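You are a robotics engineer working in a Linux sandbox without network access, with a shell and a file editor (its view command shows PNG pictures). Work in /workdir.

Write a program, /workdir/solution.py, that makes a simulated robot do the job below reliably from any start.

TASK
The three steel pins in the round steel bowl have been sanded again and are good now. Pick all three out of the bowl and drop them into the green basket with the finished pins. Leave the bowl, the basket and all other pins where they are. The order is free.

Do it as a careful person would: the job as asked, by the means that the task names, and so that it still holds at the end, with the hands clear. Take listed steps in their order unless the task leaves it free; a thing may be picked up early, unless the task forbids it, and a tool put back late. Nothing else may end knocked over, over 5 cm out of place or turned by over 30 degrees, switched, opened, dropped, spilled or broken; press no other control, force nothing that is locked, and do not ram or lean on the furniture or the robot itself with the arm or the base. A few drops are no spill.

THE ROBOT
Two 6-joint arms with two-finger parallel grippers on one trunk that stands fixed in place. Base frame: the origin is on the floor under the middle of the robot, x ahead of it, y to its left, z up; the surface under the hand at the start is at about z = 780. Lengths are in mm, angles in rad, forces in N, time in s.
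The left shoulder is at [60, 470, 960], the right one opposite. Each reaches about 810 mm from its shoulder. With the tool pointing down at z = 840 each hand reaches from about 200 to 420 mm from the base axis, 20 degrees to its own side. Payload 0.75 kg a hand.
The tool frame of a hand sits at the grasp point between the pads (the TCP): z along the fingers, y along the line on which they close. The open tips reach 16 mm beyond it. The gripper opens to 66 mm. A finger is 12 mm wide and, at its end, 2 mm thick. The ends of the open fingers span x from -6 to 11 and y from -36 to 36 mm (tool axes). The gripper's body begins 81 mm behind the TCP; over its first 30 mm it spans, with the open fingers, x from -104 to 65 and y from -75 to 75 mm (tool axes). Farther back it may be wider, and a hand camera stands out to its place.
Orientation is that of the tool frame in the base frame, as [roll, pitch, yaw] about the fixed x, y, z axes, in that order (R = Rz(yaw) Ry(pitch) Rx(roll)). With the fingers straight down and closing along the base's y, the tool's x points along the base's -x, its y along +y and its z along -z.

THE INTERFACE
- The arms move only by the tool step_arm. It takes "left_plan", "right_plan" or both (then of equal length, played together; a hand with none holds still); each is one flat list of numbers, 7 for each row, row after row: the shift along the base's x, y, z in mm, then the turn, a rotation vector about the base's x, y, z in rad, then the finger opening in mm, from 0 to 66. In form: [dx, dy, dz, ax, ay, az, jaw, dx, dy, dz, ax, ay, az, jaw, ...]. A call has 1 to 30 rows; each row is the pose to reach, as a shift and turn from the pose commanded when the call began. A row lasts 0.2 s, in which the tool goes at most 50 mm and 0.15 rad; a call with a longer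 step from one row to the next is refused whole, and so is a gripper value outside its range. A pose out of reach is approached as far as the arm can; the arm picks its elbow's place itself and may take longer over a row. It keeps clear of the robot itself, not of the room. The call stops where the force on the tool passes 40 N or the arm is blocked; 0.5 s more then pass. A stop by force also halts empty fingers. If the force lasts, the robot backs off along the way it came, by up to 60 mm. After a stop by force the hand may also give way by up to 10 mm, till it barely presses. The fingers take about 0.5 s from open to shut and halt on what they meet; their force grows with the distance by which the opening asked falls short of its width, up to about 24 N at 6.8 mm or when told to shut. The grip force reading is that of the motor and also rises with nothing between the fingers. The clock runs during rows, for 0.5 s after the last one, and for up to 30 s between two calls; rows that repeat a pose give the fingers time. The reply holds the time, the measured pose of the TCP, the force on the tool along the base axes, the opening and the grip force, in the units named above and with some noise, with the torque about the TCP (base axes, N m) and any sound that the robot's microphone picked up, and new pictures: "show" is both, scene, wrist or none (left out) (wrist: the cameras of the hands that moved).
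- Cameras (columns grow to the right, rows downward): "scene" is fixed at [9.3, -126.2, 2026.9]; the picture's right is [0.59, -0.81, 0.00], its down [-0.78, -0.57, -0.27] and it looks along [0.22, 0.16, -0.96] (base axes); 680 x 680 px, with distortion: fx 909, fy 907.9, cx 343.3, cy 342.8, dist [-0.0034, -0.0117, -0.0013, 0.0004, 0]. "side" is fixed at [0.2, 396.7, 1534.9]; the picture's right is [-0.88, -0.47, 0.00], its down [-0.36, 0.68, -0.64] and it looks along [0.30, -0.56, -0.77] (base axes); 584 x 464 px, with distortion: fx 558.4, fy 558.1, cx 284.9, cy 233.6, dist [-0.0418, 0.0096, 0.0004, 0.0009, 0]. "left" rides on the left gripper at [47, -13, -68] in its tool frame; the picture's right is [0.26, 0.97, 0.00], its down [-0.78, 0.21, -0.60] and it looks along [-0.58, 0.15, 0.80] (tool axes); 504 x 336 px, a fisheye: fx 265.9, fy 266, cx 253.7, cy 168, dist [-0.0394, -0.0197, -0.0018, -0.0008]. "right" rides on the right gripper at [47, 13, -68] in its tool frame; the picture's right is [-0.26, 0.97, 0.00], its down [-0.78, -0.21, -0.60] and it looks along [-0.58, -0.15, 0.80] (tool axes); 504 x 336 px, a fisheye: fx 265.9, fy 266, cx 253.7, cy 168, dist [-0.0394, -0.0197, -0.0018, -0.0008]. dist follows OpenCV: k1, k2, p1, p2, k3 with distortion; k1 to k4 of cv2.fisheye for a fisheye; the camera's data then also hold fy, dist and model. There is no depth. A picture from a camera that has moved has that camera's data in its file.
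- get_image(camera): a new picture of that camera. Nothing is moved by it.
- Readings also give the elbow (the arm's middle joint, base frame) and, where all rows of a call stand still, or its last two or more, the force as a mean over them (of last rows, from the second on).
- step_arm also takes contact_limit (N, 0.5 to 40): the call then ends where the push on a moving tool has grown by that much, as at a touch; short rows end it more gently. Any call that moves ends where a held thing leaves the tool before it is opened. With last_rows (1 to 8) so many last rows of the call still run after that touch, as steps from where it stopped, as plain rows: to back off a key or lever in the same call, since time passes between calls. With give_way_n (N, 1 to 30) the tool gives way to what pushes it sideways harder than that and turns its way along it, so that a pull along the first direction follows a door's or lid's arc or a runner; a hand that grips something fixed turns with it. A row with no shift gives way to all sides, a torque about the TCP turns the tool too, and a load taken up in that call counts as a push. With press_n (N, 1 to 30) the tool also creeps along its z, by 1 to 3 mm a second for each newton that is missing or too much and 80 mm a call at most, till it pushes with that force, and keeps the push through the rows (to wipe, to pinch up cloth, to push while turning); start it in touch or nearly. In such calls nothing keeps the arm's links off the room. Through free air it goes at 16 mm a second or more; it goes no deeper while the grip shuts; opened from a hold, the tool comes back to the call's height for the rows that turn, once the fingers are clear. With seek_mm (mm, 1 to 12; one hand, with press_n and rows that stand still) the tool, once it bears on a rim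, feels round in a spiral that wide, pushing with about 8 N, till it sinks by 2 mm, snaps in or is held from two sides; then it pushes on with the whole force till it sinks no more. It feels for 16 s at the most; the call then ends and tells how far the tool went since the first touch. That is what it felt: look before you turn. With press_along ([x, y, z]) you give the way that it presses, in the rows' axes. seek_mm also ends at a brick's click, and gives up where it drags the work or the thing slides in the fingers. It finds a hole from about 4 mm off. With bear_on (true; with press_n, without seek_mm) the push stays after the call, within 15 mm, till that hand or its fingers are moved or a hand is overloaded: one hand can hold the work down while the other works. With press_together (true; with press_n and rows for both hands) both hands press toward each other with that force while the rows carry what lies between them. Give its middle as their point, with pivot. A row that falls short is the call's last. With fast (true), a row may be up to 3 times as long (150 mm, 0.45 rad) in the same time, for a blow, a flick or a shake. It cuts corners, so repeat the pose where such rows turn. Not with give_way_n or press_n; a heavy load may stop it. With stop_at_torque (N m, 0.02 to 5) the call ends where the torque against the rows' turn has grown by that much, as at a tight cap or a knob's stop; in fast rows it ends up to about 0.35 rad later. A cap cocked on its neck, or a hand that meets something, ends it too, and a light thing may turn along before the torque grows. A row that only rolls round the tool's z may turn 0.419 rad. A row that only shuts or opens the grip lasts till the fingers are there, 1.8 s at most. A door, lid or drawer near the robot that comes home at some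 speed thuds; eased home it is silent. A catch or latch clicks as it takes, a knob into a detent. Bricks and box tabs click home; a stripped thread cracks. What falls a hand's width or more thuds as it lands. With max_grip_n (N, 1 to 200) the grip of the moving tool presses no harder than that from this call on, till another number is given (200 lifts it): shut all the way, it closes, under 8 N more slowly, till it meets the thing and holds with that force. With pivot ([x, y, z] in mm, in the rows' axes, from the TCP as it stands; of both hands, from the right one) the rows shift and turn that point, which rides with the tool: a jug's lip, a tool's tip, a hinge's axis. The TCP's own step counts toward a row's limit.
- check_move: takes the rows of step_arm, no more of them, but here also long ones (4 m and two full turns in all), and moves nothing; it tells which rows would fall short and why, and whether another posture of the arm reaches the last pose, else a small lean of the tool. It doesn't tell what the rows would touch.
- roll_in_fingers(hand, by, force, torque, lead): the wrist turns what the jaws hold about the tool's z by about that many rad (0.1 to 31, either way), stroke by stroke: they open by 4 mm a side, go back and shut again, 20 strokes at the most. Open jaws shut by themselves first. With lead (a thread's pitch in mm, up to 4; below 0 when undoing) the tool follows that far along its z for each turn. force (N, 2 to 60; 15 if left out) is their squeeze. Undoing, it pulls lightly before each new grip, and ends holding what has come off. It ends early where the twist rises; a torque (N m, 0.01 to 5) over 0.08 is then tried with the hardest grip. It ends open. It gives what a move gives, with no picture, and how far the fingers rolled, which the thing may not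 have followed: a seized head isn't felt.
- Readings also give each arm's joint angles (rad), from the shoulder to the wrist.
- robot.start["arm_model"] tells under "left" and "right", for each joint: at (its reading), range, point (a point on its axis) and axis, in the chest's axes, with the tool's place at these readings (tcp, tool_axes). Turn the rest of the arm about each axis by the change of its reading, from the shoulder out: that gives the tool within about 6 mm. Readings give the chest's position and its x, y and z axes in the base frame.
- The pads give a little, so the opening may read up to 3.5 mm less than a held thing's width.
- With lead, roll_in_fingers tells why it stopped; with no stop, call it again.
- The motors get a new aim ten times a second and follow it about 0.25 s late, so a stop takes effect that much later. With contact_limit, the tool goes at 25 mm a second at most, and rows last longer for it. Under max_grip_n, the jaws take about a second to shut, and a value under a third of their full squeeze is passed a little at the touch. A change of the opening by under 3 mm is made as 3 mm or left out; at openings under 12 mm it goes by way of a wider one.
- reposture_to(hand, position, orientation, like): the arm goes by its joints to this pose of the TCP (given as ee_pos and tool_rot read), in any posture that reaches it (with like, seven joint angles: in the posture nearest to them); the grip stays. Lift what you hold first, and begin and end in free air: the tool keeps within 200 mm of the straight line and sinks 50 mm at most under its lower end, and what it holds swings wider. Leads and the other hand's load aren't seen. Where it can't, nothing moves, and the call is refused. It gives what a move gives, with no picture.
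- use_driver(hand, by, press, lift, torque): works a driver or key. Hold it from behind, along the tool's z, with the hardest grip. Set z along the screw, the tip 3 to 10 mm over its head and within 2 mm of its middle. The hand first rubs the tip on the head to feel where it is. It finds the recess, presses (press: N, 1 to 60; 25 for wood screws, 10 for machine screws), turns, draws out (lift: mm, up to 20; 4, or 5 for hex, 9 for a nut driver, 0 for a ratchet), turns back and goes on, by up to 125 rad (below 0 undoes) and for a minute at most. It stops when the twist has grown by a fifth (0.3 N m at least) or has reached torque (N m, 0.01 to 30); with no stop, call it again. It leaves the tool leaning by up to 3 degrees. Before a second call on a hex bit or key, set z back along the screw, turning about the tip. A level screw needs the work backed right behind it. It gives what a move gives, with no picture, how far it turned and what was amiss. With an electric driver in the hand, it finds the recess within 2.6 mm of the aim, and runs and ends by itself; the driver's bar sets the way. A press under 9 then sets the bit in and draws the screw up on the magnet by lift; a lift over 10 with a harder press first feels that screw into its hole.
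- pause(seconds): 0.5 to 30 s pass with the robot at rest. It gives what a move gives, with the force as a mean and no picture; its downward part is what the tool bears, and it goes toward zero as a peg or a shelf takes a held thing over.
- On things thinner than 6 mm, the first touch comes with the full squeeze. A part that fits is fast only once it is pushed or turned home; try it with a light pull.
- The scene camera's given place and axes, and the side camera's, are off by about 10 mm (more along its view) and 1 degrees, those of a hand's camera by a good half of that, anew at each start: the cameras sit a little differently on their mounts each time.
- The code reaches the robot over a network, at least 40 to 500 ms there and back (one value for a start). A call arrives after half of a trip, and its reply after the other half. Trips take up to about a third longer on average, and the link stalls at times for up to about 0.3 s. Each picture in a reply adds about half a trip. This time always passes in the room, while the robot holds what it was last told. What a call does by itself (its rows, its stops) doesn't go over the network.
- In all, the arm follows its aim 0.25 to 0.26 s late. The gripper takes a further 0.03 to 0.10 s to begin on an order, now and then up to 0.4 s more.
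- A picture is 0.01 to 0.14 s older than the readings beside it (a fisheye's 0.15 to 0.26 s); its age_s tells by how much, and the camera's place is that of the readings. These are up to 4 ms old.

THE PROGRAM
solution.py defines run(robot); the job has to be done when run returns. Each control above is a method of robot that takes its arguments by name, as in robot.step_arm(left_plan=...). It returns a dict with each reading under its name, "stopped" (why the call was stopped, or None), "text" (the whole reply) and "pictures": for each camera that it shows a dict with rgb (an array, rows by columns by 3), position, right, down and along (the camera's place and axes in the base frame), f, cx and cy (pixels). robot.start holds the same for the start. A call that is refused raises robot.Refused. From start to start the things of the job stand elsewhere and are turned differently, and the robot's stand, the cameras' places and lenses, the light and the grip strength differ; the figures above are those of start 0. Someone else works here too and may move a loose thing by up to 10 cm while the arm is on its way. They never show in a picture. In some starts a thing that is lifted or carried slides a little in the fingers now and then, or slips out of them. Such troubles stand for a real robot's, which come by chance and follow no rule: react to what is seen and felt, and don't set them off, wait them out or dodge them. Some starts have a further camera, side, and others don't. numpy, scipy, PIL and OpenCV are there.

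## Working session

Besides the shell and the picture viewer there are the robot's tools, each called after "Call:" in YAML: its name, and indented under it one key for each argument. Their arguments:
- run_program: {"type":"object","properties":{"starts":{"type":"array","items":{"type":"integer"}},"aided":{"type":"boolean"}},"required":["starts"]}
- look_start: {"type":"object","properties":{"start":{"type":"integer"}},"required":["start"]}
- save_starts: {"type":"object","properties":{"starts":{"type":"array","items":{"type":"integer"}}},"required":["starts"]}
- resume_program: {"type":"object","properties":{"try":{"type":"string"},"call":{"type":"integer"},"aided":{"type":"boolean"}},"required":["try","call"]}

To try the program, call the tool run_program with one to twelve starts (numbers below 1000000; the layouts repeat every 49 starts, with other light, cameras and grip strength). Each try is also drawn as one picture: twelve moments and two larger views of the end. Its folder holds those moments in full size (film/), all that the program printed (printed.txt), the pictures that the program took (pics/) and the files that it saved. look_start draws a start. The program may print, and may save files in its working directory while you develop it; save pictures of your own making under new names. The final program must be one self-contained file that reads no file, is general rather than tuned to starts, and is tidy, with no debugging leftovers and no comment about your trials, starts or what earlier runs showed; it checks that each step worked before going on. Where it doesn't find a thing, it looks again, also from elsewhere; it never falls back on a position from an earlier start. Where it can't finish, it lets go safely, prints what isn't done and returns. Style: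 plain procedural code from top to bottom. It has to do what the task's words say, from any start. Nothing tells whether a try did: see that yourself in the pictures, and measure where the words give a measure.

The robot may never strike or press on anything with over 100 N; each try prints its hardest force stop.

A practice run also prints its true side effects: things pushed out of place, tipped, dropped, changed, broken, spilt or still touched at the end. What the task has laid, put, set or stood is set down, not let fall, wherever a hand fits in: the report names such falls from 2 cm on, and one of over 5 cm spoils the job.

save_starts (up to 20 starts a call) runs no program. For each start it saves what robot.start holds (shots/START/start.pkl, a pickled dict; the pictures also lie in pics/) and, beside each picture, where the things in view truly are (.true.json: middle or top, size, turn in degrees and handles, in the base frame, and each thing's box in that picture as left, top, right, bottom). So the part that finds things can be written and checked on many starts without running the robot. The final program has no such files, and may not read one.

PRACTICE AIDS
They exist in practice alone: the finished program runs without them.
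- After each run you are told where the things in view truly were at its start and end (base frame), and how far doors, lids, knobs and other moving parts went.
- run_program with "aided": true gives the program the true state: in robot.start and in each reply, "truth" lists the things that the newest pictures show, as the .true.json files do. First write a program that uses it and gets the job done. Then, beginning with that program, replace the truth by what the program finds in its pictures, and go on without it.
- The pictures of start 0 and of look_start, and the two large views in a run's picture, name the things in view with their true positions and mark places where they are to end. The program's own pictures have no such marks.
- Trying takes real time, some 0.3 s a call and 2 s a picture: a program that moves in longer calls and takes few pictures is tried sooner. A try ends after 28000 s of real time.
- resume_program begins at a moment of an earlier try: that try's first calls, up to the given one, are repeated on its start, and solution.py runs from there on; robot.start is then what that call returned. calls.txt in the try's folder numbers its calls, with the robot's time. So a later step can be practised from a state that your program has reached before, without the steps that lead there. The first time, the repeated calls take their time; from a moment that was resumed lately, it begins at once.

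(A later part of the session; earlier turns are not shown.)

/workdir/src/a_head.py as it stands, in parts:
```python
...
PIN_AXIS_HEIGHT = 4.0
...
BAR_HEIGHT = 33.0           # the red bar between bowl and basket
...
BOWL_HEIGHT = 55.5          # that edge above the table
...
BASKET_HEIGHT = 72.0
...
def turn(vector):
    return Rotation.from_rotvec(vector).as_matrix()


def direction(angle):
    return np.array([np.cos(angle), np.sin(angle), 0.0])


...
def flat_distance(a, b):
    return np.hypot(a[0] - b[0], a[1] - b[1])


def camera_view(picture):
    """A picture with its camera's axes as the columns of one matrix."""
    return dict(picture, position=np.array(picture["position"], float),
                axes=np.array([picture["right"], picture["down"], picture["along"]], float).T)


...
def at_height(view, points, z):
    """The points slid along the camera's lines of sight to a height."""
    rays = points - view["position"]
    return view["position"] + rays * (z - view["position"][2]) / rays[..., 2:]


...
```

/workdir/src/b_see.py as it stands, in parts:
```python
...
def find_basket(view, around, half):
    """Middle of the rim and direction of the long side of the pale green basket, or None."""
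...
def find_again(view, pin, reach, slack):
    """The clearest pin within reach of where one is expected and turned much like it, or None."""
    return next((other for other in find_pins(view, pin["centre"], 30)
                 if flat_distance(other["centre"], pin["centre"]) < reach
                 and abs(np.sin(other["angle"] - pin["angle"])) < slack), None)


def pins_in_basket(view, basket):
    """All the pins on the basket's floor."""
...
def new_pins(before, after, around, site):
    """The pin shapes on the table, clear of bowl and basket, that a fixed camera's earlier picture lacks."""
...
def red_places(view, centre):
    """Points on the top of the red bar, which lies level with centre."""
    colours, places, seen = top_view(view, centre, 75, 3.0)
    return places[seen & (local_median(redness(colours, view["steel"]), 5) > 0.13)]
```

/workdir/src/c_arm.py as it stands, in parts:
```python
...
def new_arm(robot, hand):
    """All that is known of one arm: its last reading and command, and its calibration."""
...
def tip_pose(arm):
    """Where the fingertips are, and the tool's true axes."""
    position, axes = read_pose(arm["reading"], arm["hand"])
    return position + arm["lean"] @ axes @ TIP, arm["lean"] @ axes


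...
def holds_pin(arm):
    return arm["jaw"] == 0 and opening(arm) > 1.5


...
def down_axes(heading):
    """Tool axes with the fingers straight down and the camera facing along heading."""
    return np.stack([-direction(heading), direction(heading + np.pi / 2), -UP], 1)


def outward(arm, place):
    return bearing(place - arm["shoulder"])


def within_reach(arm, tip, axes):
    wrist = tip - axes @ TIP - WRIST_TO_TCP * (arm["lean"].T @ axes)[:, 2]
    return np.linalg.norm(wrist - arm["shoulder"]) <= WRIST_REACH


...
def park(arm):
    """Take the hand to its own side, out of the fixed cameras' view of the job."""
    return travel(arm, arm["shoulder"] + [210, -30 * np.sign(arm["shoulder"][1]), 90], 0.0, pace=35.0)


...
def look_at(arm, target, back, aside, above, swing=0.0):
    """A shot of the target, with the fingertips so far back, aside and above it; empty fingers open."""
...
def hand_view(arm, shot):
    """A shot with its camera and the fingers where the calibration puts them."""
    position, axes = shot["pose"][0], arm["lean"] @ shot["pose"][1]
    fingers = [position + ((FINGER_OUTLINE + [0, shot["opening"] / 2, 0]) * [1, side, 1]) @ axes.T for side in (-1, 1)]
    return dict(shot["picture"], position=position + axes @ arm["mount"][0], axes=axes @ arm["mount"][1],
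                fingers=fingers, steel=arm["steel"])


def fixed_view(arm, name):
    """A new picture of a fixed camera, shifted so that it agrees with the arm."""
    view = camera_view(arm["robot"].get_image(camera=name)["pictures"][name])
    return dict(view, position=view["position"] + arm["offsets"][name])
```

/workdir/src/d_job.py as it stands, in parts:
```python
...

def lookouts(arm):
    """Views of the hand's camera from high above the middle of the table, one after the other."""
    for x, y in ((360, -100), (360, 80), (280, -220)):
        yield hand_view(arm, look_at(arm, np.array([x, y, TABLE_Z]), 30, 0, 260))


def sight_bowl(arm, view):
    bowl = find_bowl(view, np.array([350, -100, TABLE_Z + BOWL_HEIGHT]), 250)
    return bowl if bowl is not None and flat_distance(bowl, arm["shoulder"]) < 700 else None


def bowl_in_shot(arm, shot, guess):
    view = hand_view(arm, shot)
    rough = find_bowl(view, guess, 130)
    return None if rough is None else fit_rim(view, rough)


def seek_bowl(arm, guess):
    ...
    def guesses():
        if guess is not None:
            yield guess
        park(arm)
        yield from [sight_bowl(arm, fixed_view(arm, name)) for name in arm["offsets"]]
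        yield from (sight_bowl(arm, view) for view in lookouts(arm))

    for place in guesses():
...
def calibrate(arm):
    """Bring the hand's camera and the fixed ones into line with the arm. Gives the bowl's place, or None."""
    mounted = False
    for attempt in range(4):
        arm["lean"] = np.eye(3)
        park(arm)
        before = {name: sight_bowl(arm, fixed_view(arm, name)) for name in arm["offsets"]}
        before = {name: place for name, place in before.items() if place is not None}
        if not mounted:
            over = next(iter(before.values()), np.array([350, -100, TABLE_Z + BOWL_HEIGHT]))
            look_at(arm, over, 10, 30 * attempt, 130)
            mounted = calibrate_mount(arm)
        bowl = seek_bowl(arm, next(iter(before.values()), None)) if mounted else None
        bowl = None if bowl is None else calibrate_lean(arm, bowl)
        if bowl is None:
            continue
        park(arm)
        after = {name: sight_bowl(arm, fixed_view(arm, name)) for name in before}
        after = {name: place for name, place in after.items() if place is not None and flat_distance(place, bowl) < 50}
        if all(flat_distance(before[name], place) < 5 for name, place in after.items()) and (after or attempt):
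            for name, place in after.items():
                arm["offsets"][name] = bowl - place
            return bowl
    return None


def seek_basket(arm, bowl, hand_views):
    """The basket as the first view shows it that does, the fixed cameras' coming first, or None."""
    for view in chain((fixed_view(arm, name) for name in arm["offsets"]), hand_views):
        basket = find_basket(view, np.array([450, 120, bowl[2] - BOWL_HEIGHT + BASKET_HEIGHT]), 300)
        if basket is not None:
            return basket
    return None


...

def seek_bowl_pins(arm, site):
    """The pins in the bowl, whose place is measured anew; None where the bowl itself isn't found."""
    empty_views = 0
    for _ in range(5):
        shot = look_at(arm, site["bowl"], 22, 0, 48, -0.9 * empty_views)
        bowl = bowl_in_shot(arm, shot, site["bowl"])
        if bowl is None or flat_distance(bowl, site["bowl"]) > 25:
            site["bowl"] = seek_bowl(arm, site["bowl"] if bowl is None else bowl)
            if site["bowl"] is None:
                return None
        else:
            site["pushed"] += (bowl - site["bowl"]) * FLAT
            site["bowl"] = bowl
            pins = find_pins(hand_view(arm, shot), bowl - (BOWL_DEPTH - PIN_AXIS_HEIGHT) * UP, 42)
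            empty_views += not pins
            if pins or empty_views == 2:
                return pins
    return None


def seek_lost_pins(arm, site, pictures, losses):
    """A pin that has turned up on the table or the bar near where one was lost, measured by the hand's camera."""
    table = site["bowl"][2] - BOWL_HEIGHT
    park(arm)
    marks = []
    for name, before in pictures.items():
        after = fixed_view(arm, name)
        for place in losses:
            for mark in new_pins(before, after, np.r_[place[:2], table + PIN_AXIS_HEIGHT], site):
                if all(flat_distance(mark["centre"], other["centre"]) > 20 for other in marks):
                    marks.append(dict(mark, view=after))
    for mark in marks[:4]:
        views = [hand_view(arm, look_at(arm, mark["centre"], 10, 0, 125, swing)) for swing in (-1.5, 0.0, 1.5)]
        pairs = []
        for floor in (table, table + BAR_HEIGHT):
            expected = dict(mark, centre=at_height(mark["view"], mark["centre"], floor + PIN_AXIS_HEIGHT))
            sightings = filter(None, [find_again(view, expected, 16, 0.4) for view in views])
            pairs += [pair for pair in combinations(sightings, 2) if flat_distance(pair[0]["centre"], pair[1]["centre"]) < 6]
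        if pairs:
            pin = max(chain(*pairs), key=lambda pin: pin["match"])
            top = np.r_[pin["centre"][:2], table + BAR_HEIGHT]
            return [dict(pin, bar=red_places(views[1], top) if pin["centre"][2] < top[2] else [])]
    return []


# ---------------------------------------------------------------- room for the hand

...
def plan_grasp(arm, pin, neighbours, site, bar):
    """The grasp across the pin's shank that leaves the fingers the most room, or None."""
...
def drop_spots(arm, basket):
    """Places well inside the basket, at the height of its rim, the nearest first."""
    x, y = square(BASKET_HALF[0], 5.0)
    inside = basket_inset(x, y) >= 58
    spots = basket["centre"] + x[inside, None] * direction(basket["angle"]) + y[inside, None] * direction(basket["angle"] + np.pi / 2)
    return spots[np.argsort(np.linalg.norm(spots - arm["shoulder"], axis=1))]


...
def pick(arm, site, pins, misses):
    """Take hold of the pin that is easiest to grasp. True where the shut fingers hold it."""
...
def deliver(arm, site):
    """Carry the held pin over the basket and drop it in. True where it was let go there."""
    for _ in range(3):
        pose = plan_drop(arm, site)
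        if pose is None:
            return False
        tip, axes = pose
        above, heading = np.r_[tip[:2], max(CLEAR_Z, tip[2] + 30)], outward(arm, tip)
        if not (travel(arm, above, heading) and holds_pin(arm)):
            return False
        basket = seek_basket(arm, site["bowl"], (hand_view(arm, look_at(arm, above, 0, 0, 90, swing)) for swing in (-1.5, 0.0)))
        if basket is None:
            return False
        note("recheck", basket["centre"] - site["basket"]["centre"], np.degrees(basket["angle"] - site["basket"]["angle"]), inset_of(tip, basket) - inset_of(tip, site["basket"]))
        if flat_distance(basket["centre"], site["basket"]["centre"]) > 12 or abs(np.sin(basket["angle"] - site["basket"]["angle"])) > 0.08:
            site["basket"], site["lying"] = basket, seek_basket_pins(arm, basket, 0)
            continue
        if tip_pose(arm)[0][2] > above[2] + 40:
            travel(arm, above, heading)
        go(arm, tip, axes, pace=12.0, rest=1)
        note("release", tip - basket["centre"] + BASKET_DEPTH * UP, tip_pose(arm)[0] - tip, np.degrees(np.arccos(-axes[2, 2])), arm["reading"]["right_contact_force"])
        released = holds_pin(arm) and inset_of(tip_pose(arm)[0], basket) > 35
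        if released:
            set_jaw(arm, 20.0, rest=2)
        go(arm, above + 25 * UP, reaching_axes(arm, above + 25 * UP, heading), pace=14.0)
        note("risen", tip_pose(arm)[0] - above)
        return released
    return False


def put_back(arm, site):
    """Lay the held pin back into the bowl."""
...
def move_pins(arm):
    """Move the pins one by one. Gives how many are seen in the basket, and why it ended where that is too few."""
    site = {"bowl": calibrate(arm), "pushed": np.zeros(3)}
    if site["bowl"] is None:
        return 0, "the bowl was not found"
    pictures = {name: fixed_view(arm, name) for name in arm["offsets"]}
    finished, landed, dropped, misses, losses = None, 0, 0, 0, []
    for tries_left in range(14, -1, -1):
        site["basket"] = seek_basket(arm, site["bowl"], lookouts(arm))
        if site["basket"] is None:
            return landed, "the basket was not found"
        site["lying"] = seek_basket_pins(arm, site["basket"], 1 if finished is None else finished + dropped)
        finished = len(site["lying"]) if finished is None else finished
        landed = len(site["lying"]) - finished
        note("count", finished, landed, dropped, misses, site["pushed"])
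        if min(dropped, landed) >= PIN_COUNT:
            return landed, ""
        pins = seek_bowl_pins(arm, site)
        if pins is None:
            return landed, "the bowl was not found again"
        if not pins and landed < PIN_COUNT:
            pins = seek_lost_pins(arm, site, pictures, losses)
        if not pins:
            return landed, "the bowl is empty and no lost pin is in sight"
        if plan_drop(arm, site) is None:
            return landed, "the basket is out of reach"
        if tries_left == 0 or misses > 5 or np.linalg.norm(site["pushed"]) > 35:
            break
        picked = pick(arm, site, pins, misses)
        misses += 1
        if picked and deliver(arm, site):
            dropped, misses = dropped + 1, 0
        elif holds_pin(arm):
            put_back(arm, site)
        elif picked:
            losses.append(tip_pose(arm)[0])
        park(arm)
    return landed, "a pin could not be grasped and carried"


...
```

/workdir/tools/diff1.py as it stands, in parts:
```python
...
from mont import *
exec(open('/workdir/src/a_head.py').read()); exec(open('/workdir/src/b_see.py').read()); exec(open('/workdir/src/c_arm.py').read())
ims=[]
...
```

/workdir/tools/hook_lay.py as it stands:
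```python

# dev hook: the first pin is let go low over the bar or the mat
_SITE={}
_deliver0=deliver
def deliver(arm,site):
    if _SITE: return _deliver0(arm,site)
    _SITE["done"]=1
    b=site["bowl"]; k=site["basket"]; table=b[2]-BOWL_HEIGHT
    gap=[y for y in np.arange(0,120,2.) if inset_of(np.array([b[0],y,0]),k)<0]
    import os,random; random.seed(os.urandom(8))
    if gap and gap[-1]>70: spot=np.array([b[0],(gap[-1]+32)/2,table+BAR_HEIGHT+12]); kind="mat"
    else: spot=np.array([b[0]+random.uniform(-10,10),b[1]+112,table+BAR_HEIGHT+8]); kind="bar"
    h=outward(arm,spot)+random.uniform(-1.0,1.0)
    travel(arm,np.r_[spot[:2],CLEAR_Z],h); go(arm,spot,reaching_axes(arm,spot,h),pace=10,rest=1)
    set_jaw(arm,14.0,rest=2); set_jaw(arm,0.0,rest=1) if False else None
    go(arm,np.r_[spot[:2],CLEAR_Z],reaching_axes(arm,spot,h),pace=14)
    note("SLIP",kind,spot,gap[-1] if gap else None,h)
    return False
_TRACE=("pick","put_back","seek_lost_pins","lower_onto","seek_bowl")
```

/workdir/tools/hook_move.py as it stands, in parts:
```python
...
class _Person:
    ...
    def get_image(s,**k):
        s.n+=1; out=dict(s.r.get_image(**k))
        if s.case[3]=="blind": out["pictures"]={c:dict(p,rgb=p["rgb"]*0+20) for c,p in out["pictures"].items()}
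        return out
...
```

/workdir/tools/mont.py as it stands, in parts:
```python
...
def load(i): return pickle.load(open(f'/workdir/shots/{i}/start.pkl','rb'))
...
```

```bash
cd /workdir && for s in 147 152 159 155 150; do echo == $s; grep SLIP runs/016_start$s/notes.txt; awk '/new_pins/{f=1} f' runs/016_start$s/notes.txt | grep -vE 'find_basket|find_bowl|fit_rim|pins_in_basket|steer' | sed 's/centre://g; s/angle://g; s/match://g' | cut -c1-210 | head -34; done
```

```text
== 147
#43 t69 SLIP bar [316.2 5.7 819.1] 12.00 0.21
#96 t164   . new_pins ({[221.8 44.4 782.4] 2.92 0.90}, {[257.8 40.4 782.4] 3.06 0.88}, {[434.9 29.4 782.4] 3.08 0.79}, {[294.0 37.4 782.4] 3.10 0.81}, {[398.7 31.4 782.4] 3.11 0.80}, {[361.8 33.4 782.4] 3.07 0.
#97 t164   . new_pins ({[437.5 34.4 782.4] 3.12 0.82}, {[401.8 35.4 782.4] -0.00 0.91}, {[443.8 48.4 782.4] 3.05 0.82}, {[365.8 37.4 782.4] 3.07 0.88}, {[329.7 39.4 782.4] -0.03 0.89}, {[292.9 42.3 782.4] 3.05 
#103 t185   . find_pins ()
#103 t185   . find_pins ()
#103 t185   . find_pins ({[193.8 52.9 782.4] 2.39 0.42})
#103 t185   . find_pins ({[254.6 11.8 815.4] 1.59 0.56}, {[245.6 15.1 815.4] 1.68 0.39})
#103 t185   . find_pins ({[246.1 67.6 815.4] 1.19 0.83}, {[258.4 21.1 815.4] 0.28 0.51})
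#103 t185   . find_pins ({[204.1 45.1 815.4] 2.38 0.42}, {[257.1 67.6 815.4] 1.21 0.81}, {[258.6 20.0 815.4] 1.37 0.37})
#109 t206   . find_pins ({[256.8 77.4 782.4] 1.17 0.88}, {[276.3 76.4 782.4] 1.19 0.95})
#109 t206   . find_pins ({[256.3 77.9 782.4] 1.20 0.90}, {[261.8 9.3 782.4] 1.54 0.64}, {[276.3 77.8 782.4] 1.19 0.88})
#109 t206   . find_pins ({[256.8 78.6 782.4] 1.21 0.91}, {[275.3 76.6 782.4] 1.15 0.88}, {[252.3 9.9 782.4] 1.50 0.37})
#109 t206   . find_pins ({[252.8 8.8 815.4] 1.99 0.53})
#109 t206   . find_pins ({[255.3 9.7 815.4] 1.47 0.79}, {[266.8 64.4 815.4] 1.19 0.68}, {[250.8 66.3 815.4] 1.21 0.87})
#109 t206   . find_pins ({[262.3 66.7 815.4] 1.23 0.85}, {[277.8 64.2 815.4] 1.15 0.71}, {[259.3 8.7 815.4] 1.47 0.38})
#110 t210   !! step_arm None (right hand out of reach, approached as far as the arm can: row 14 (row 14: joint 6 at its end (1 is at the shoulder); short by 3.0 mm and 0.052 rad))
#111 t212   !! step_arm None (right hand out of reach, approached as far as the arm can: row 1 (row 1: joint 6 at its end (1 is at the shoulder); short by 4.0 mm and 0.052 rad))
#113 t214   !! step_arm None (right hand out of reach, approached as far as the arm can: row 1 (row 1: joint 6 at its end (1 is at the shoulder); short by 3.0 mm and 0.052 rad))
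#114 t215   !! step_arm None (right hand out of reach, approached as far as the arm can: row 1 (row 1: joint 6 at its end (1 is at the shoulder); short by 2.0 mm and 0.052 rad))
#117 t222   . find_pins ()
#117 t222   . find_pins ()
#117 t222   . find_pins ()
#117 t222   . find_pins ()
#117 t222   . find_pins ()
#117 t222   . find_pins ()
#123 t242   . find_pins ()
#123 t242   . find_pins ({[270.9 23.4 782.4] 0.12 0.44}, {[336.0 20.9 782.4] 3.14 0.66})
#123 t242   . find_pins ({[326.5 21.4 782.4] 3.12 0.65})
#123 t242   . find_pins ({[311.2 7.4 815.4] 0.28 0.65}, {[317.7 0.9 815.4] 0.29 0.80}, {[293.1 -2.6 815.4] -0.02 0.37})
#123 t242   . find_pins ({[321.9 19.3 815.4] 0.03 0.62}, {[317.4 4.9 815.4] 0.23 0.56}, {[270.7 21.4 815.4] 0.15 0.44})
#123 t242   . find_pins ({[315.1 3.9 815.4] 0.25 0.68}, {[326.0 18.3 815.4] -0.03 0.63})
#123 t242   . seek_lost_pins ()
== 152
#45 t66 SLIP bar [316.2 8.0 826.6] 20.00 1.13
#96 t155   . new_pins ({[306.2 3.4 789.9] 0.98 0.39}, {[300.2 8.4 789.9] 0.94 0.35})
#97 t155   . new_pins ({[221.2 42.4 789.9] 2.26 0.59}, {[276.3 12.4 789.9] 0.16 0.47}, {[350.2 14.4 789.9] -0.02 0.44})
#103 t174   . find_pins ({[311.7 18.4 789.9] 2.93 0.51})
#103 t174   . find_pins ({[328.7 28.8 789.9] 1.00 0.57})
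#103 t174   . find_pins ({[306.2 20.4 789.9] 0.94 0.68})
#103 t174   . find_pins ({[302.9 21.7 822.9] 2.91 0.48}, {[364.4 0.2 822.9] 3.08 0.61}, {[331.9 -6.3 822.9] -0.05 0.43})
#103 t174   . find_pins ({[317.4 15.7 822.9] 1.02 0.54})
#103 t174   . find_pins ({[312.4 9.2 822.9] 0.95 0.56})
#109 t194   . find_pins ()
#109 t194   . find_pins ()
#109 t194   . find_pins ()
#109 t194   . find_pins ({[243.7 18.6 822.9] 1.55 0.58})
#109 t194   . find_pins ({[257.6 19.6 822.9] 0.44 0.53})
#109 t194   . find_pins ({[257.2 8.6 822.9] 1.57 0.60}, {[272.7 21.1 822.9] 0.03 0.35})
#115 t214   . find_pins ({[261.0 5.4 789.9] 1.33 0.65}, {[276.3 -15.1 789.9] 2.94 0.35})
#115 t214   . find_pins ({[259.8 9.9 789.9] 1.56 0.45})
#115 t214   . find_pins ({[306.3 12.7 789.9] 0.95 0.54}, {[259.8 -3.1 789.9] 2.93 0.45})
#115 t214   . find_pins ({[314.7 18.2 822.9] 1.54 0.49})
#115 t214   . find_pins ({[336.7 20.2 822.9] 3.07 0.56}, {[365.8 -8.7 822.9] -0.03 0.78})
#115 t214   . find_pins ({[312.2 9.7 822.9] 0.84 0.47})
#121 t234   . find_pins ()
#121 t234   . find_pins ({[320.2 21.6 789.9] 1.00 0.72})
#121 t234   . find_pins ()
#121 t234   . find_pins ({[392.2 -3.4 822.9] -0.02 0.71})
#121 t234   . find_pins ()
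#121 t234   . find_pins ({[402.9 -12.9 822.9] 0.04 0.43})
#121 t234   . seek_lost_pins ()
== 159
#43 t66 SLIP mat [314.0 75.0 827.5] 118.00 0.24
#92 t152   . new_pins ()
#93 t152   . new_pins ({[339.6 79.5 787.3] 2.93 0.67})
#99 t171   . find_pins ({[337.6 78.0 787.3] 2.72 0.44})
#99 t171   . find_pins ({[340.1 77.5 787.3] 2.74 0.95})
#99 t171   . find_pins ()
#99 t171   . find_pins ({[353.1 25.4 820.3] 2.77 0.55}, {[366.2 90.7 820.3] 1.05 0.78}, {[330.2 77.9 820.3] 2.73 0.37})
#99 t171   . find_pins ({[334.2 65.4 820.3] 2.73 0.82}, {[369.7 80.1 820.3] 1.05 0.61})
#99 t171   . find_pins ()
#99 t171   . seek_lost_pins ({[340.1 77.5 787.3] 2.74 0.95 bar:arr})
#99 t171   . pick False
#102 t179 count 4 2 2 1 [0.8 -0.0 0.0]
#104 t186   . find_pins ()
#106 t191   . find_pins ()
#108 t194   . new_pins ()
#109 t194   . new_pins ({[339.6 81.5 787.4] 2.71 0.66}, {[339.6 73.8 787.4] 2.71 0.34})
#115 t213   . find_pins ({[337.6 78.5 787.4] 2.73 0.42})
#115 t213   . find_pins ({[340.1 78.0 787.4] 2.72 0.94})
#115 t213   . find_pins ()
#115 t213   . find_pins ({[366.7 91.6 820.4] 1.06 0.78}, {[360.2 25.8 820.4] 2.70 0.45}, {[329.7 78.8 820.4] 2.73 0.35})
#115 t213   . find_pins ({[333.2 65.8 820.4] 2.75 0.83}, {[367.2 76.8 820.4] 1.04 0.57}, {[372.7 47.3 820.4] 2.83 0.42})
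#115 t213   . find_pins ({[380.7 81.4 820.4] 1.02 0.77})
#115 t213   . seek_lost_pins ({[340.1 78.0 787.4] 2.72 0.94 bar:arr})
#115 t213   . pick False
#118 t220 count 4 2 2 2 [0.7 0.2 0.0]
#120 t228   . find_pins ()
#122 t232   . find_pins ()
#124 t235   . new_pins ()
#125 t235   . new_pins ({[339.6 81.4 787.5] 2.71 0.67})
#131 t254   . find_pins ({[337.6 78.4 787.5] 2.73 0.44})
#131 t254   . find_pins ({[339.6 77.4 787.5] 2.73 0.95})
#131 t254   . find_pins ()
#131 t254   . find_pins ({[357.7 25.7 820.5] 2.72 0.55}, {[366.2 91.2 820.5] 1.08 0.77}, {[329.2 78.7 820.5] 2.72 0.36})
#131 t254   . find_pins ({[333.2 65.2 820.5] 2.74 0.83}, {[366.7 76.7 820.5] 1.05 0.57}, {[372.2 47.2 820.5] 2.84 0.47})
#131 t254   . find_pins ({[381.2 82.1 820.5] 1.02 0.77})
== 155
#44 t62 SLIP bar [304.3 11.8 823.1] 58.00 1.19
#93 t149   . new_pins ({[296.4 2.6 786.2] 1.06 0.64})
#94 t149   . new_pins ({[319.4 23.6 786.2] 1.36 0.64}, {[328.4 29.6 786.2] 1.32 0.56})
#100 t167   . find_pins ({[316.4 12.7 786.2] 1.15 0.73}, {[318.0 -6.4 786.2] 0.13 0.53}, {[302.4 26.1 786.2] 3.04 0.37})
#100 t167   . find_pins ({[313.9 25.1 786.2] 1.28 0.79}, {[310.0 5.6 786.2] -0.02 0.66})
#100 t167   . find_pins ({[299.3 24.1 786.2] 1.28 0.88}, {[296.6 4.7 786.2] -0.02 0.58})
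#100 t167   . find_pins ({[303.8 8.7 819.2] 1.12 0.61}, {[306.8 26.0 819.2] -0.03 0.39}, {[303.8 0.7 819.2] 3.09 0.34})
#100 t167   . find_pins ({[304.8 12.7 819.2] 1.31 0.74}, {[303.3 -1.3 819.2] -0.02 0.42})
#100 t167   . find_pins ({[303.3 12.2 819.2] 1.26 0.82}, {[301.3 -1.3 819.2] -0.02 0.38})
#100 t167   . seek_lost_pins ({[303.3 12.2 819.2] 1.26 0.82 bar:()})
#103 t174   . find_pins ({[305.3 13.7 819.2] 1.35 0.77}, {[324.3 -1.3 819.2] -0.03 0.66})
#103 t174 refind [2.0 1.5 0.0] 5.01 0.77 32.00
#106 t178 down 0.05 -0.18 8.88
#107 t179 down -1.05 -0.17 6.77
#108 t180 down -1.61 0.12 1.86
#109 t181 floor 1.84 (-3.50, -3.30, 10.70)
#110 t182 eased 1.87 (-7.60, -13.00, 1.60)
#110 t182   . lower_onto True
#111 t183 shut 5.20 1.57 18.00 11.60 0.00
#111 t183   . pick True
#114 t187 recheck [-0.4 0.2 0.1] -0.22 -0.52
#115 t189 release [-67.5 -57.8 65.9] [-0.2 -3.2 0.9] 21.00 (2.20, 3.70, 4.90)
#117 t192 risen [-2.2 -5.4 -7.0]
#120 t196 count 4 3 3 0 [-0.2 -0.0 0.0]
== 150
#44 t66 SLIP mat [311.9 75.0 825.1] 118.00 0.91
#99 t162   . new_pins ({[316.9 110.8 784.0] 0.51 0.69}, {[357.9 -15.2 784.0] 2.20 0.37})
#100 t162   . new_pins ({[294.9 -20.2 784.0] 1.80 0.89}, {[313.9 -2.3 784.0] 1.59 0.84}, {[419.9 -56.8 784.0] 1.65 0.78}, {[388.9 -55.4 784.0] 1.72 0.75}, {[434.9 -51.2 784.0] 1.72 0.81}, {[340.9 133.6 784.0] 1
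#106 t182   . find_pins ({[319.2 107.8 784.0] 0.39 0.87})
#106 t182   . find_pins ({[319.4 107.8 784.0] 0.30 0.83})
#106 t182   . find_pins ({[318.5 107.3 784.0] 0.34 0.90})
#106 t182   . find_pins ({[307.7 105.7 817.0] 0.42 0.73})
#106 t182   . find_pins ({[313.7 96.7 817.0] 0.31 0.67})
#106 t182   . find_pins ({[323.2 98.2 817.0] 0.33 0.85})
#106 t182   . seek_lost_pins ({[318.5 107.3 784.0] 0.34 0.90 bar:arr})
#109 t192   . find_pins ({[324.0 106.8 784.0] 0.32 0.92})
#109 t192 refind [5.5 -0.5 0.0] -0.96 0.92 32.00
#113 t196 down 0.32 0.22 9.22
#114 t197 down -1.31 -1.70 7.70
#115 t198 down -0.29 -1.69 -0.11
#115 t198 floor -0.11 (0.40, 6.00, 6.60)
#116 t200 eased -0.01 (1.30, 6.90, 1.40)
#116 t200   . lower_onto True
#117 t201 shut 5.20 0.10 18.00 13.51 30.00
#117 t201   . pick True
#120 t206 recheck [0.0 0.1 -0.2] 0.03 -0.06
#121 t208 release [-112.0 -40.0 81.2] [-2.4 -2.3 0.7] 52.00 (0.10, 2.00, 5.40)
#123 t212 risen [-2.8 -6.2 -14.6]
#126 t216 count 4 3 3 0 [-0.4 -0.5 0.0]
```

```bash
cd /workdir && cp -r src src_before_marks && python3 - <<'EOF'
p='src/d_job.py'; s=open(p).read()
def cut(s,a,b,new): 
    i=s.index(a); j=s.index(b,i); return s[:i]+new+s[j:]
s=cut(s,"def seek_basket(arm","def seek_bowl_pins(",'''def seek_basket(views, bowl):
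    """The basket as the first of the views shows it that does, or None."""
    around = np.array([450, 120, bowl[2] - BOWL_HEIGHT + BASKET_HEIGHT])
    return next(filter(None, (find_basket(view, around, 300) for view in views)), None)


def seek_basket_pins(arm, views, basket, expected):
    """The pins in the basket; while the views show fewer than expected, the hand's camera looks into it."""
    end = drop_spots(arm, basket)[0]
    pins = []
    for view in chain(views, hand_views(arm, end, 15, 75, (-1.5, 0.0))):
        pins = max(pins, pins_in_basket(view, basket), key=len)
        if len(pins) >= expected:
            break
    return pins


''')
s=cut(s,"def seek_lost_pins(","# ---------------------------------------------------------------- room for the hand",'''def fresh_marks(before, after, place, site):
    """Pin shapes that the fixed cameras newly show round a place, each with the view that shows it."""
    around = np.r_[place[:2], site["bowl"][2] - BOWL_HEIGHT + PIN_AXIS_HEIGHT]
    marks = []
    for old, new in zip(before, after):
        for mark in new_pins(old, new, around, site):
            if all(flat_distance(mark["centre"], other["centre"]) > 20 for other in marks):
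                marks.append(dict(mark, view=new))
    return marks[:3]


def seek_lost_pins(arm, site, marks):
    """A pin at one of the marks, on the table or on the bar, on whose place two views of the hand's camera agree."""
    def spread(pair):
        return flat_distance(pair[0]["centre"], pair[1]["centre"])

    table = site["bowl"][2] - BOWL_HEIGHT
    for mark in marks[:6]:
        views = list(hand_views(arm, mark["centre"], 10, 125, (-1.5, 0.0, 1.5)))
        pairs = []
        for floor in (table, table + BAR_HEIGHT):
            expected = dict(mark, centre=at_height(mark["view"], mark["centre"], floor + PIN_AXIS_HEIGHT))
            pairs += combinations(filter(None, [find_again(view, expected, 18, 0.4) for view in views]), 2)
        if pairs and min(map(spread, pairs)) < 9:
            pin = max(min(pairs, key=spread), key=lambda pin: pin["match"])
            top = np.r_[pin["centre"][:2], table + BAR_HEIGHT]
            return [dict(pin, bar=red_places(views[1], top) if pin["centre"][2] < top[2] else [])]
    return []


''')
s=s.replace('''        basket = seek_basket(arm, site["bowl"], (hand_view(arm, look_at(arm, above, 0, 0, 90, swing)) for swing in (-1.5, 0.0)))
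''','''        views = fixed_views(arm)
        basket = seek_basket(chain(views, hand_views(arm, above, 0, 90, (-1.5, 0.0))), site["bowl"])
''')
s=s.replace('''basket, seek_basket_pins(arm, basket, 0)''','''basket, seek_basket_pins(arm, views, basket, 0)''')
s=s.replace('''    pictures = {name: fixed_view(arm, name) for name in arm["offsets"]}
    finished, landed, dropped, misses, losses = None, 0, 0, 0, []
''','''    views = fixed_views(arm)
    finished, landed, dropped, misses, marks = None, 0, 0, 0, []
''')
s=s.replace('''seek_basket(arm, site["bowl"], lookouts(arm))''','''seek_basket(chain(views, lookouts(arm)), site["bowl"])''')
s=s.replace('''seek_basket_pins(arm, site["basket"], 1 if''','''seek_basket_pins(arm, views, site["basket"], 1 if''')
s=s.replace('''seek_lost_pins(arm, site, pictures, losses)''','''seek_lost_pins(arm, site, marks)''')
s=cut(s,"        picked = pick(arm, site, pins, misses)",'''    return landed, "a pin could not be grasped''','''        if pick(arm, site, pins, misses) and deliver(arm, site):
            dropped, misses = dropped + 1, 0
        else:
            misses += 1
        place = tip_pose(arm)[0]
        if holds_pin(arm):
            put_back(arm, site)
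        park(arm)
        before, views = views, fixed_views(arm)
        if misses:
            marks = fresh_marks(before, views, place, site) + marks
''')
s=s.replace('''        park(arm)
        yield from [sight_bowl(arm, fixed_view(arm, name)) for name in arm["offsets"]]
        yield from (sight_bowl(arm, view) for view in lookouts(arm))
''','''        park(arm)
        for view in chain(fixed_views(arm), lookouts(arm)):
            yield sight_bowl(arm, view)
''')
s=s.replace('''        before = {name: sight_bowl(arm, fixed_view(arm, name)) for name in arm["offsets"]}
        before = {name: place for name, place in before.items() if place is not None}
''','''        before = bowl_by_camera(arm)
''')
s=s.replace('''        after = {name: sight_bowl(arm, fixed_view(arm, name)) for name in before}
        after = {name: place for name, place in after.items() if place is not None and flat_distance(place, bowl) < 50}
''','''        after = {name: place for name, place in bowl_by_camera(arm).items()
                 if name in before and flat_distance(place, bowl) < 50}
''')
s=s.replace('''def bowl_in_shot(''','''def bowl_by_camera(arm):
    """Where each fixed camera that shows the bowl has it."""
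    places = {name: sight_bowl(arm, view) for name, view in zip(arm["offsets"], fixed_views(arm))}
    return {name: place for name, place in places.items() if place is not None}


def bowl_in_shot(''')
s=s.replace('''def lookouts(arm):''','''def hand_views(arm, target, back, above, swings):
    """Views of the hand's camera on a target from several sides, one after the other."""
    for swing in swings:
        yield hand_view(arm, look_at(arm, target, back, 0, above, swing))


def lookouts(arm):''')
open(p,'w').write(s)
p='src/c_arm.py'; s=open(p).read()
s=s[:s.index("def fixed_view(")]+'''def fixed_views(arm):
    """New pictures of the fixed cameras, shifted so that they agree with the arm."""
    views = [camera_view(arm["robot"].get_image(camera=name)["pictures"][name]) for name in arm["offsets"]]
    return [dict(view, position=view["position"] + offset) for view, offset in zip(views, arm["offsets"].values())]
'''
open(p,'w').write(s)
EOF
grep -n "fixed_view(" src/*.py; sed -n '/^def move_pins/,/^def run/p' src/d_job.py
python3 - <<'EOF'
import pickle,numpy as np
note=print
exec(''.join(open(f'/workdir/src/{n}').read() for n in ('a_head.py','b_see.py','c_arm.py','d_job.py')))
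L=pickle.load(open('/workdir/runs/016_start159/log.pkl','rb'))
class R: start=L[0][3]
arm=new_arm(R,'right'); print(arm['shoulder'])
i0=[i for i,l in enumerate(L) if l[0]=='fn' and l[1]=='new_pins'][0]
site=L[i0][2][3]
v=[l for l in L[i0:] if l[0]=='fn' and l[1]=='find_pins'][1]
pin=v[3][0]; print(pin)
bar=red_places(v[2][0],np.r_[pin['centre'][:2],816]); print(len(bar), cdist(pin['centre'][None,:2],bar[:,:2]).min())
g=plan_grasp(arm,pin,[pin],site,bar); print(g)
print([ (t,within_reach(arm,pin['centre'],turn(np.radians(t)*direction(outward(arm,pin['centre'])-np.pi/2))@down_axes(1.))) for t in range(0,50,5)])
EOF
```

```text
def move_pins(arm):
    """Move the pins one by one. Gives how many are seen in the basket, and why it ended where that is too few."""
    site = {"bowl": calibrate(arm), "pushed": np.zeros(3)}
    if site["bowl"] is None:
        return 0, "the bowl was not found"
    views = fixed_views(arm)
    finished, landed, dropped, misses, marks = None, 0, 0, 0, []
    for tries_left in range(14, -1, -1):
        site["basket"] = seek_basket(chain(views, lookouts(arm)), site["bowl"])
        if site["basket"] is None:
            return landed, "the basket was not found"
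        site["lying"] = seek_basket_pins(arm, views, site["basket"], 1 if finished is None else finished + dropped)
        finished = len(site["lying"]) if finished is None else finished
        landed = len(site["lying"]) - finished
        note("count", finished, landed, dropped, misses, site["pushed"])
        if min(dropped, landed) >= PIN_COUNT:
            return landed, ""
        pins = seek_bowl_pins(arm, site)
        if pins is None:
            return landed, "the bowl was not found again"
        if not pins and landed < PIN_COUNT:
            pins = seek_lost_pins(arm, site, marks)
        if not pins:
            return landed, "the bowl is empty and no lost pin is in sight"
        if plan_drop(arm, site) is None:
            return landed, "the basket is out of reach"
        if tries_left == 0 or misses > 5 or np.linalg.norm(site["pushed"]) > 35:
            break
        if pick(arm, site, pins, misses) and deliver(arm, site):
            dropped, misses = dropped + 1, 0
        else:
            misses += 1
        place = tip_pose(arm)[0]
        if holds_pin(arm):
            put_back(arm, site)
        park(arm)
        before, views = views, fixed_views(arm)
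        if misses:
            marks = fresh_marks(before, views, place, site) + marks
    return landed, "a pin could not be grasped and carried"


def run(robot):
[  59.806 -470.012  959.9  ]
{'centre': array([340.0730919 ,  77.48491806, 787.28693213]), 'angle': np.float64(2.7395666986163114), 'match': np.float64(0.9542690515518188)}
127 60.67124524847005
{'pin': {'centre': array([340.0730919 ,  77.48491806, 787.28693213]), 'angle': np.float64(2.7395666986163114), 'match': np.float64(0.9542690515518188)}, 'tip': array([336.09854858,  78.35984972, 789.23651586]), 'axes': array([[-0.76207309,  0.28054562,  0.583557  ],
       [ 0.42478714,  0.89681766,  0.1235879 ],
       [-0.48867217,  0.34207052, -0.80261277]]), 'heading': np.float64(-0.4020259549734815), 'jaw': 16.5, 'room': np.float64(-9.730908659902411), 'merit': np.float64(-12.901577447237766)}
[(0, np.False_), (5, np.False_), (10, np.False_), (15, np.True_), (20, np.True_), (25, np.True_), (30, np.True_), (35, np.True_), (40, np.True_), (45, np.True_)]
```

```bash
cd /workdir && cat src/[a-d]_*.py tools/hook_lay.py tools/devwrap.py > solution.py; python3 -m pyflakes solution.py 2>&1 | head
```

```text
python3.13: No module named pyflakes
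```

Call:
run_program:
  starts: [147,152,160,163]

```text
start 147: the program ran to its end; ended at 222 s after 111 calls; force stops 0; side effects: none; picture: runs/017_start147/film.png
truly, at the start (base frame, mm): rejected pin middle [296.0, -102.0, 788.0], turned -82.0 degrees; green basket middle [371.0, 129.0, 817.0], turned 87.0 degrees; rejected pin middle [310.0, -107.0, 788.0], turned 95.0 degrees; rejected pin middle [324.0, -105.0, 788.0], turned -96.0 degrees; rough pin middle [392.0, -268.0, 796.0], turned -170.0 degrees; rough pin middle [389.0, -259.0, 795.0], turned -165.0 degrees; rough pin middle [415.0, -246.0, 800.0], turned -138.0 degrees; rough pin middle [421.0, -258.0, 797.0], turned -93.0 degrees; rough pin middle [409.0, -258.0, 793.0], turned -72.0 degrees; rough pin middle [428.0, -249.0, 798.0], turned 120.0 degrees; rough pin middle [393.0, -263.0, 789.0], turned 113.0 degrees; rough pin middle [381.0, -270.0, 787.0], turned 20.0 degrees; rough pin middle [357.0, -257.0, 788.0], turned -153.0 degrees; rough pin middle [403.0, -234.0, 793.0], turned 30.0 degrees; rough pin middle [414.0, -293.0, 791.0], turned 60.0 degrees; rough pin middle [394.0, -299.0, 789.0], turned -104.0 degrees
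truly, at the end (base frame, mm): rejected pin middle [317.0, 35.0, 784.0], turned 180.0 degrees; green basket middle [371.0, 131.0, 817.0], turned 87.0 degrees; rejected pin middle [274.0, 75.0, 787.0], turned 67.0 degrees; rejected pin middle [253.0, 74.0, 787.0], turned -111.0 degrees; on-off key middle [289.0, 469.0, 817.0], slid to -0.0 (shut 0.0, open 2.0); tare key middle [282.0, 505.0, 817.0], slid to -0.0 (shut 0.0, open 2.0); sanding sponge middle [305.0, -372.0, 793.0]; parts scale middle [342.0, 537.0, 802.0], turned -80.0 degrees; rough pin middle [390.0, -381.0, 784.0], turned 125.0 degrees; rough pin middle [371.0, -343.0, 784.0], turned 83.0 degrees; rough pin middle [388.0, -365.0, 784.0], turned -47.0 degrees; rough pin middle [393.0, -353.0, 784.0], turned 128.0 degrees; rough pin middle [429.0, -435.0, 784.0], turned 35.0 degrees; rough pin middle [418.0, -380.0, 784.0], turned 59.0 degrees; rough pin middle [415.0, -368.0, 784.0], turned 47.0 degrees; rough pin middle [412.0, -344.0, 784.0], turned 80.0 degrees
truly, parts that move: on-off key slides from 0 (shut) to 2 (open) mm: -0 at the start, -0 to -0 on the way, -0 at the end; tare key slides from 0 (shut) to 2 (open) mm: -0 at the start, -0 to -0 on the way, -0 at the end
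Not done: 2 of 3 pins are seen in the basket; the bowl is empty and no lost pin is in sight.

start 152: the program ran to its end; ended at 218 s after 114 calls; force stops 0; side effects: none; picture: runs/017_start152/film.png
truly, at the start (base frame, mm): rejected pin middle [296.0, -102.0, 788.0], turned -82.0 degrees; green basket middle [462.0, 121.0, 817.0], turned 90.0 degrees; rejected pin middle [310.0, -107.0, 788.0], turned 95.0 degrees; rejected pin middle [324.0, -105.0, 788.0], turned -96.0 degrees; rough pin middle [415.0, -245.0, 800.0], turned -138.0 degrees; rough pin middle [428.0, -249.0, 798.0], turned 120.0 degrees; rough pin middle [422.0, -258.0, 797.0], turned -93.0 degrees; rough pin middle [393.0, -268.0, 796.0], turned -170.0 degrees; rough pin middle [450.0, -233.0, 799.0], turned -2.0 degrees; rough pin middle [464.0, -253.0, 799.0], turned 166.0 degrees; rough pin middle [389.0, -259.0, 795.0], turned -165.0 degrees; rough pin middle [409.0, -258.0, 793.0], turned -72.0 degrees; rough pin middle [414.0, -293.0, 791.0], turned 60.0 degrees; rough pin middle [439.0, -227.0, 796.0], turned 30.0 degrees; rough pin middle [412.0, -241.0, 792.0], turned 56.0 degrees; rough pin middle [459.0, -268.0, 793.0], turned -27.0 degrees
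truly, at the end (base frame, mm): rejected pin middle [350.0, 74.0, 787.0], turned -119.0 degrees; green basket middle [464.0, 122.0, 817.0], turned 89.0 degrees; rejected pin middle [370.0, 75.0, 787.0], turned 59.0 degrees; rejected pin middle [331.0, -36.0, 784.0], turned 58.0 degrees; on-off key middle [289.0, 469.0, 817.0], slid to -0.0 (shut 0.0, open 2.0); tare key middle [282.0, 505.0, 817.0], slid to -0.0 (shut 0.0, open 2.0); sanding sponge middle [305.0, -372.0, 793.0]; parts scale middle [342.0, 537.0, 802.0], turned -80.0 degrees; rough pin middle [390.0, -381.0, 784.0], turned 125.0 degrees; rough pin middle [388.0, -365.0, 784.0], turned -47.0 degrees; rough pin middle [371.0, -343.0, 784.0], turned 83.0 degrees; rough pin middle [393.0, -353.0, 784.0], turned 128.0 degrees; rough pin middle [429.0, -435.0, 784.0], turned 35.0 degrees; rough pin middle [418.0, -379.0, 784.0], turned 59.0 degrees; rough pin middle [415.0, -368.0, 784.0], turned 47.0 degrees; rough pin middle [412.0, -344.0, 784.0], turned 80.0 degrees
truly, parts that move: on-off key slides from 0 (shut) to 2 (open) mm: -0 at the start, -0 to -0 on the way, -0 at the end; tare key slides from 0 (shut) to 2 (open) mm: -0 at the start, -0 to -0 on the way, -0 at the end
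Not done: 2 of 3 pins are seen in the basket; the bowl is empty and no lost pin is in sight.

start 160: the program ran to its end; ended at 175 s after 117 calls; force stops 0; side effects: none; picture: runs/017_start160/film.png
truly, at the start (base frame, mm): rejected pin middle [296.0, -152.0, 788.0], turned -82.0 degrees; green basket middle [480.0, 74.0, 817.0], turned 93.0 degrees; rejected pin middle [310.0, -157.0, 788.0], turned 95.0 degrees; rejected pin middle [324.0, -155.0, 788.0], turned -96.0 degrees; steel bowl middle [310.0, -155.0, 809.0], turned -90.0 degrees; finished pin middle [464.0, 39.0, 787.0], turned 97.0 degrees; finished pin middle [473.0, 96.0, 787.0], turned 40.0 degrees; rough pin middle [389.0, -309.0, 795.0], turned -165.0 degrees; rough pin middle [357.0, -307.0, 788.0], turned -153.0 degrees; rough pin middle [392.0, -318.0, 796.0], turned -170.0 degrees; rough pin middle [415.0, -296.0, 800.0], turned -138.0 degrees; rough pin middle [352.0, -291.0, 784.0], turned 62.0 degrees; rough pin middle [403.0, -284.0, 793.0], turned 30.0 degrees; finished pin middle [491.0, 50.0, 787.0], turned 174.0 degrees; rough pin middle [381.0, -320.0, 787.0], turned 20.0 degrees; rough pin middle [360.0, -319.0, 784.0], turned -146.0 degrees
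truly, at the end (base frame, mm): rejected pin middle [401.0, 10.0, 787.0], turned -124.0 degrees; green basket middle [480.0, 74.0, 817.0], turned 93.0 degrees; rejected pin middle [367.0, 14.0, 787.0], turned 59.0 degrees; rejected pin middle [386.0, 15.0, 787.0], turned -123.0 degrees; tare key middle [282.0, 455.0, 817.0], slid to -0.0 (shut 0.0, open 2.0); on-off key middle [289.0, 419.0, 817.0], slid to -0.0 (shut 0.0, open 2.0); sanding sponge middle [305.0, -422.0, 793.0]; parts scale middle [342.0, 487.0, 802.0], turned -80.0 degrees; rough pin middle [371.0, -393.0, 784.0], turned 83.0 degrees; rough pin middle [388.0, -415.0, 784.0], turned -47.0 degrees; rough pin middle [390.0, -431.0, 784.0], turned 125.0 degrees; rough pin middle [393.0, -403.0, 784.0], turned 128.0 degrees; rough pin middle [398.0, -379.0, 784.0], turned -161.0 degrees; rough pin middle [389.0, -360.0, 784.0], turned -79.0 degrees; rough pin middle [415.0, -418.0, 784.0], turned 47.0 degrees; rough pin middle [377.0, -339.0, 784.0], turned 9.0 degrees
truly, parts that move: on-off key slides from 0 (shut) to 2 (open) mm: -0 at the start, -0 to -0 on the way, -0 at the end; tare key slides from 0 (shut) to 2 (open) mm: -0 at the start, -0 to -0 on the way, -0 at the end
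Done: all three pins are in the basket.

start 163: the program ran to its end; ended at 422 s after 201 calls; force stops 0; side effects: none; picture: runs/017_start163/film.png
truly, at the start (base frame, mm): rejected pin middle [346.0, -102.0, 788.0], turned -82.0 degrees; green basket middle [547.0, 135.0, 817.0], turned -92.0 degrees; rejected pin middle [360.0, -107.0, 788.0], turned 95.0 degrees; rejected pin middle [374.0, -105.0, 788.0], turned -96.0 degrees; rough pin middle [439.0, -259.0, 795.0], turned -165.0 degrees; rough pin middle [442.0, -268.0, 796.0], turned -170.0 degrees; rough pin middle [407.0, -257.0, 788.0], turned -153.0 degrees; rough pin middle [465.0, -246.0, 800.0], turned -138.0 degrees; rough pin middle [402.0, -241.0, 784.0], turned 62.0 degrees; rough pin middle [453.0, -234.0, 793.0], turned 30.0 degrees; rough pin middle [459.0, -258.0, 793.0], turned -72.0 degrees; rough pin middle [431.0, -270.0, 787.0], turned 20.0 degrees; rough pin middle [426.0, -254.0, 784.0], turned -32.0 degrees; rough pin middle [410.0, -269.0, 784.0], turned -146.0 degrees; rough pin middle [443.0, -263.0, 789.0], turned 113.0 degrees; rough pin middle [462.0, -241.0, 792.0], turned 56.0 degrees
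truly, at the end (base frame, mm): rejected pin middle [466.0, 78.0, 787.0], turned -122.0 degrees; green basket middle [551.0, 135.0, 817.0], turned -91.0 degrees; rejected pin middle [451.0, 79.0, 787.0], turned 56.0 degrees; rejected pin middle [431.0, 78.0, 787.0], turned -122.0 degrees; on-off key middle [339.0, 469.0, 817.0], slid to -0.0 (shut 0.0, open 2.0); tare key middle [332.0, 505.0, 817.0], slid to -0.0 (shut 0.0, open 2.0); sanding sponge middle [355.0, -372.0, 793.0]; parts scale middle [392.0, 537.0, 802.0], turned -80.0 degrees; rough pin middle [421.0, -343.0, 784.0], turned 83.0 degrees; rough pin middle [440.0, -381.0, 784.0], turned 125.0 degrees; rough pin middle [438.0, -365.0, 784.0], turned -47.0 degrees; rough pin middle [443.0, -353.0, 784.0], turned 128.0 degrees; rough pin middle [468.0, -380.0, 784.0], turned 59.0 degrees; rough pin middle [465.0, -368.0, 784.0], turned 47.0 degrees; rough pin middle [479.0, -435.0, 784.0], turned 35.0 degrees; rough pin middle [448.0, -329.0, 784.0], turned -161.0 degrees
truly, parts that move: on-off key slides from 0 (shut) to 2 (open) mm: -0 at the start, -0 to -0 on the way, -0 at the end; tare key slides from 0 (shut) to 2 (open) mm: -0 at the start, -0 to -0 on the way, -0 at the end
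Done: all three pins are in the basket.
```

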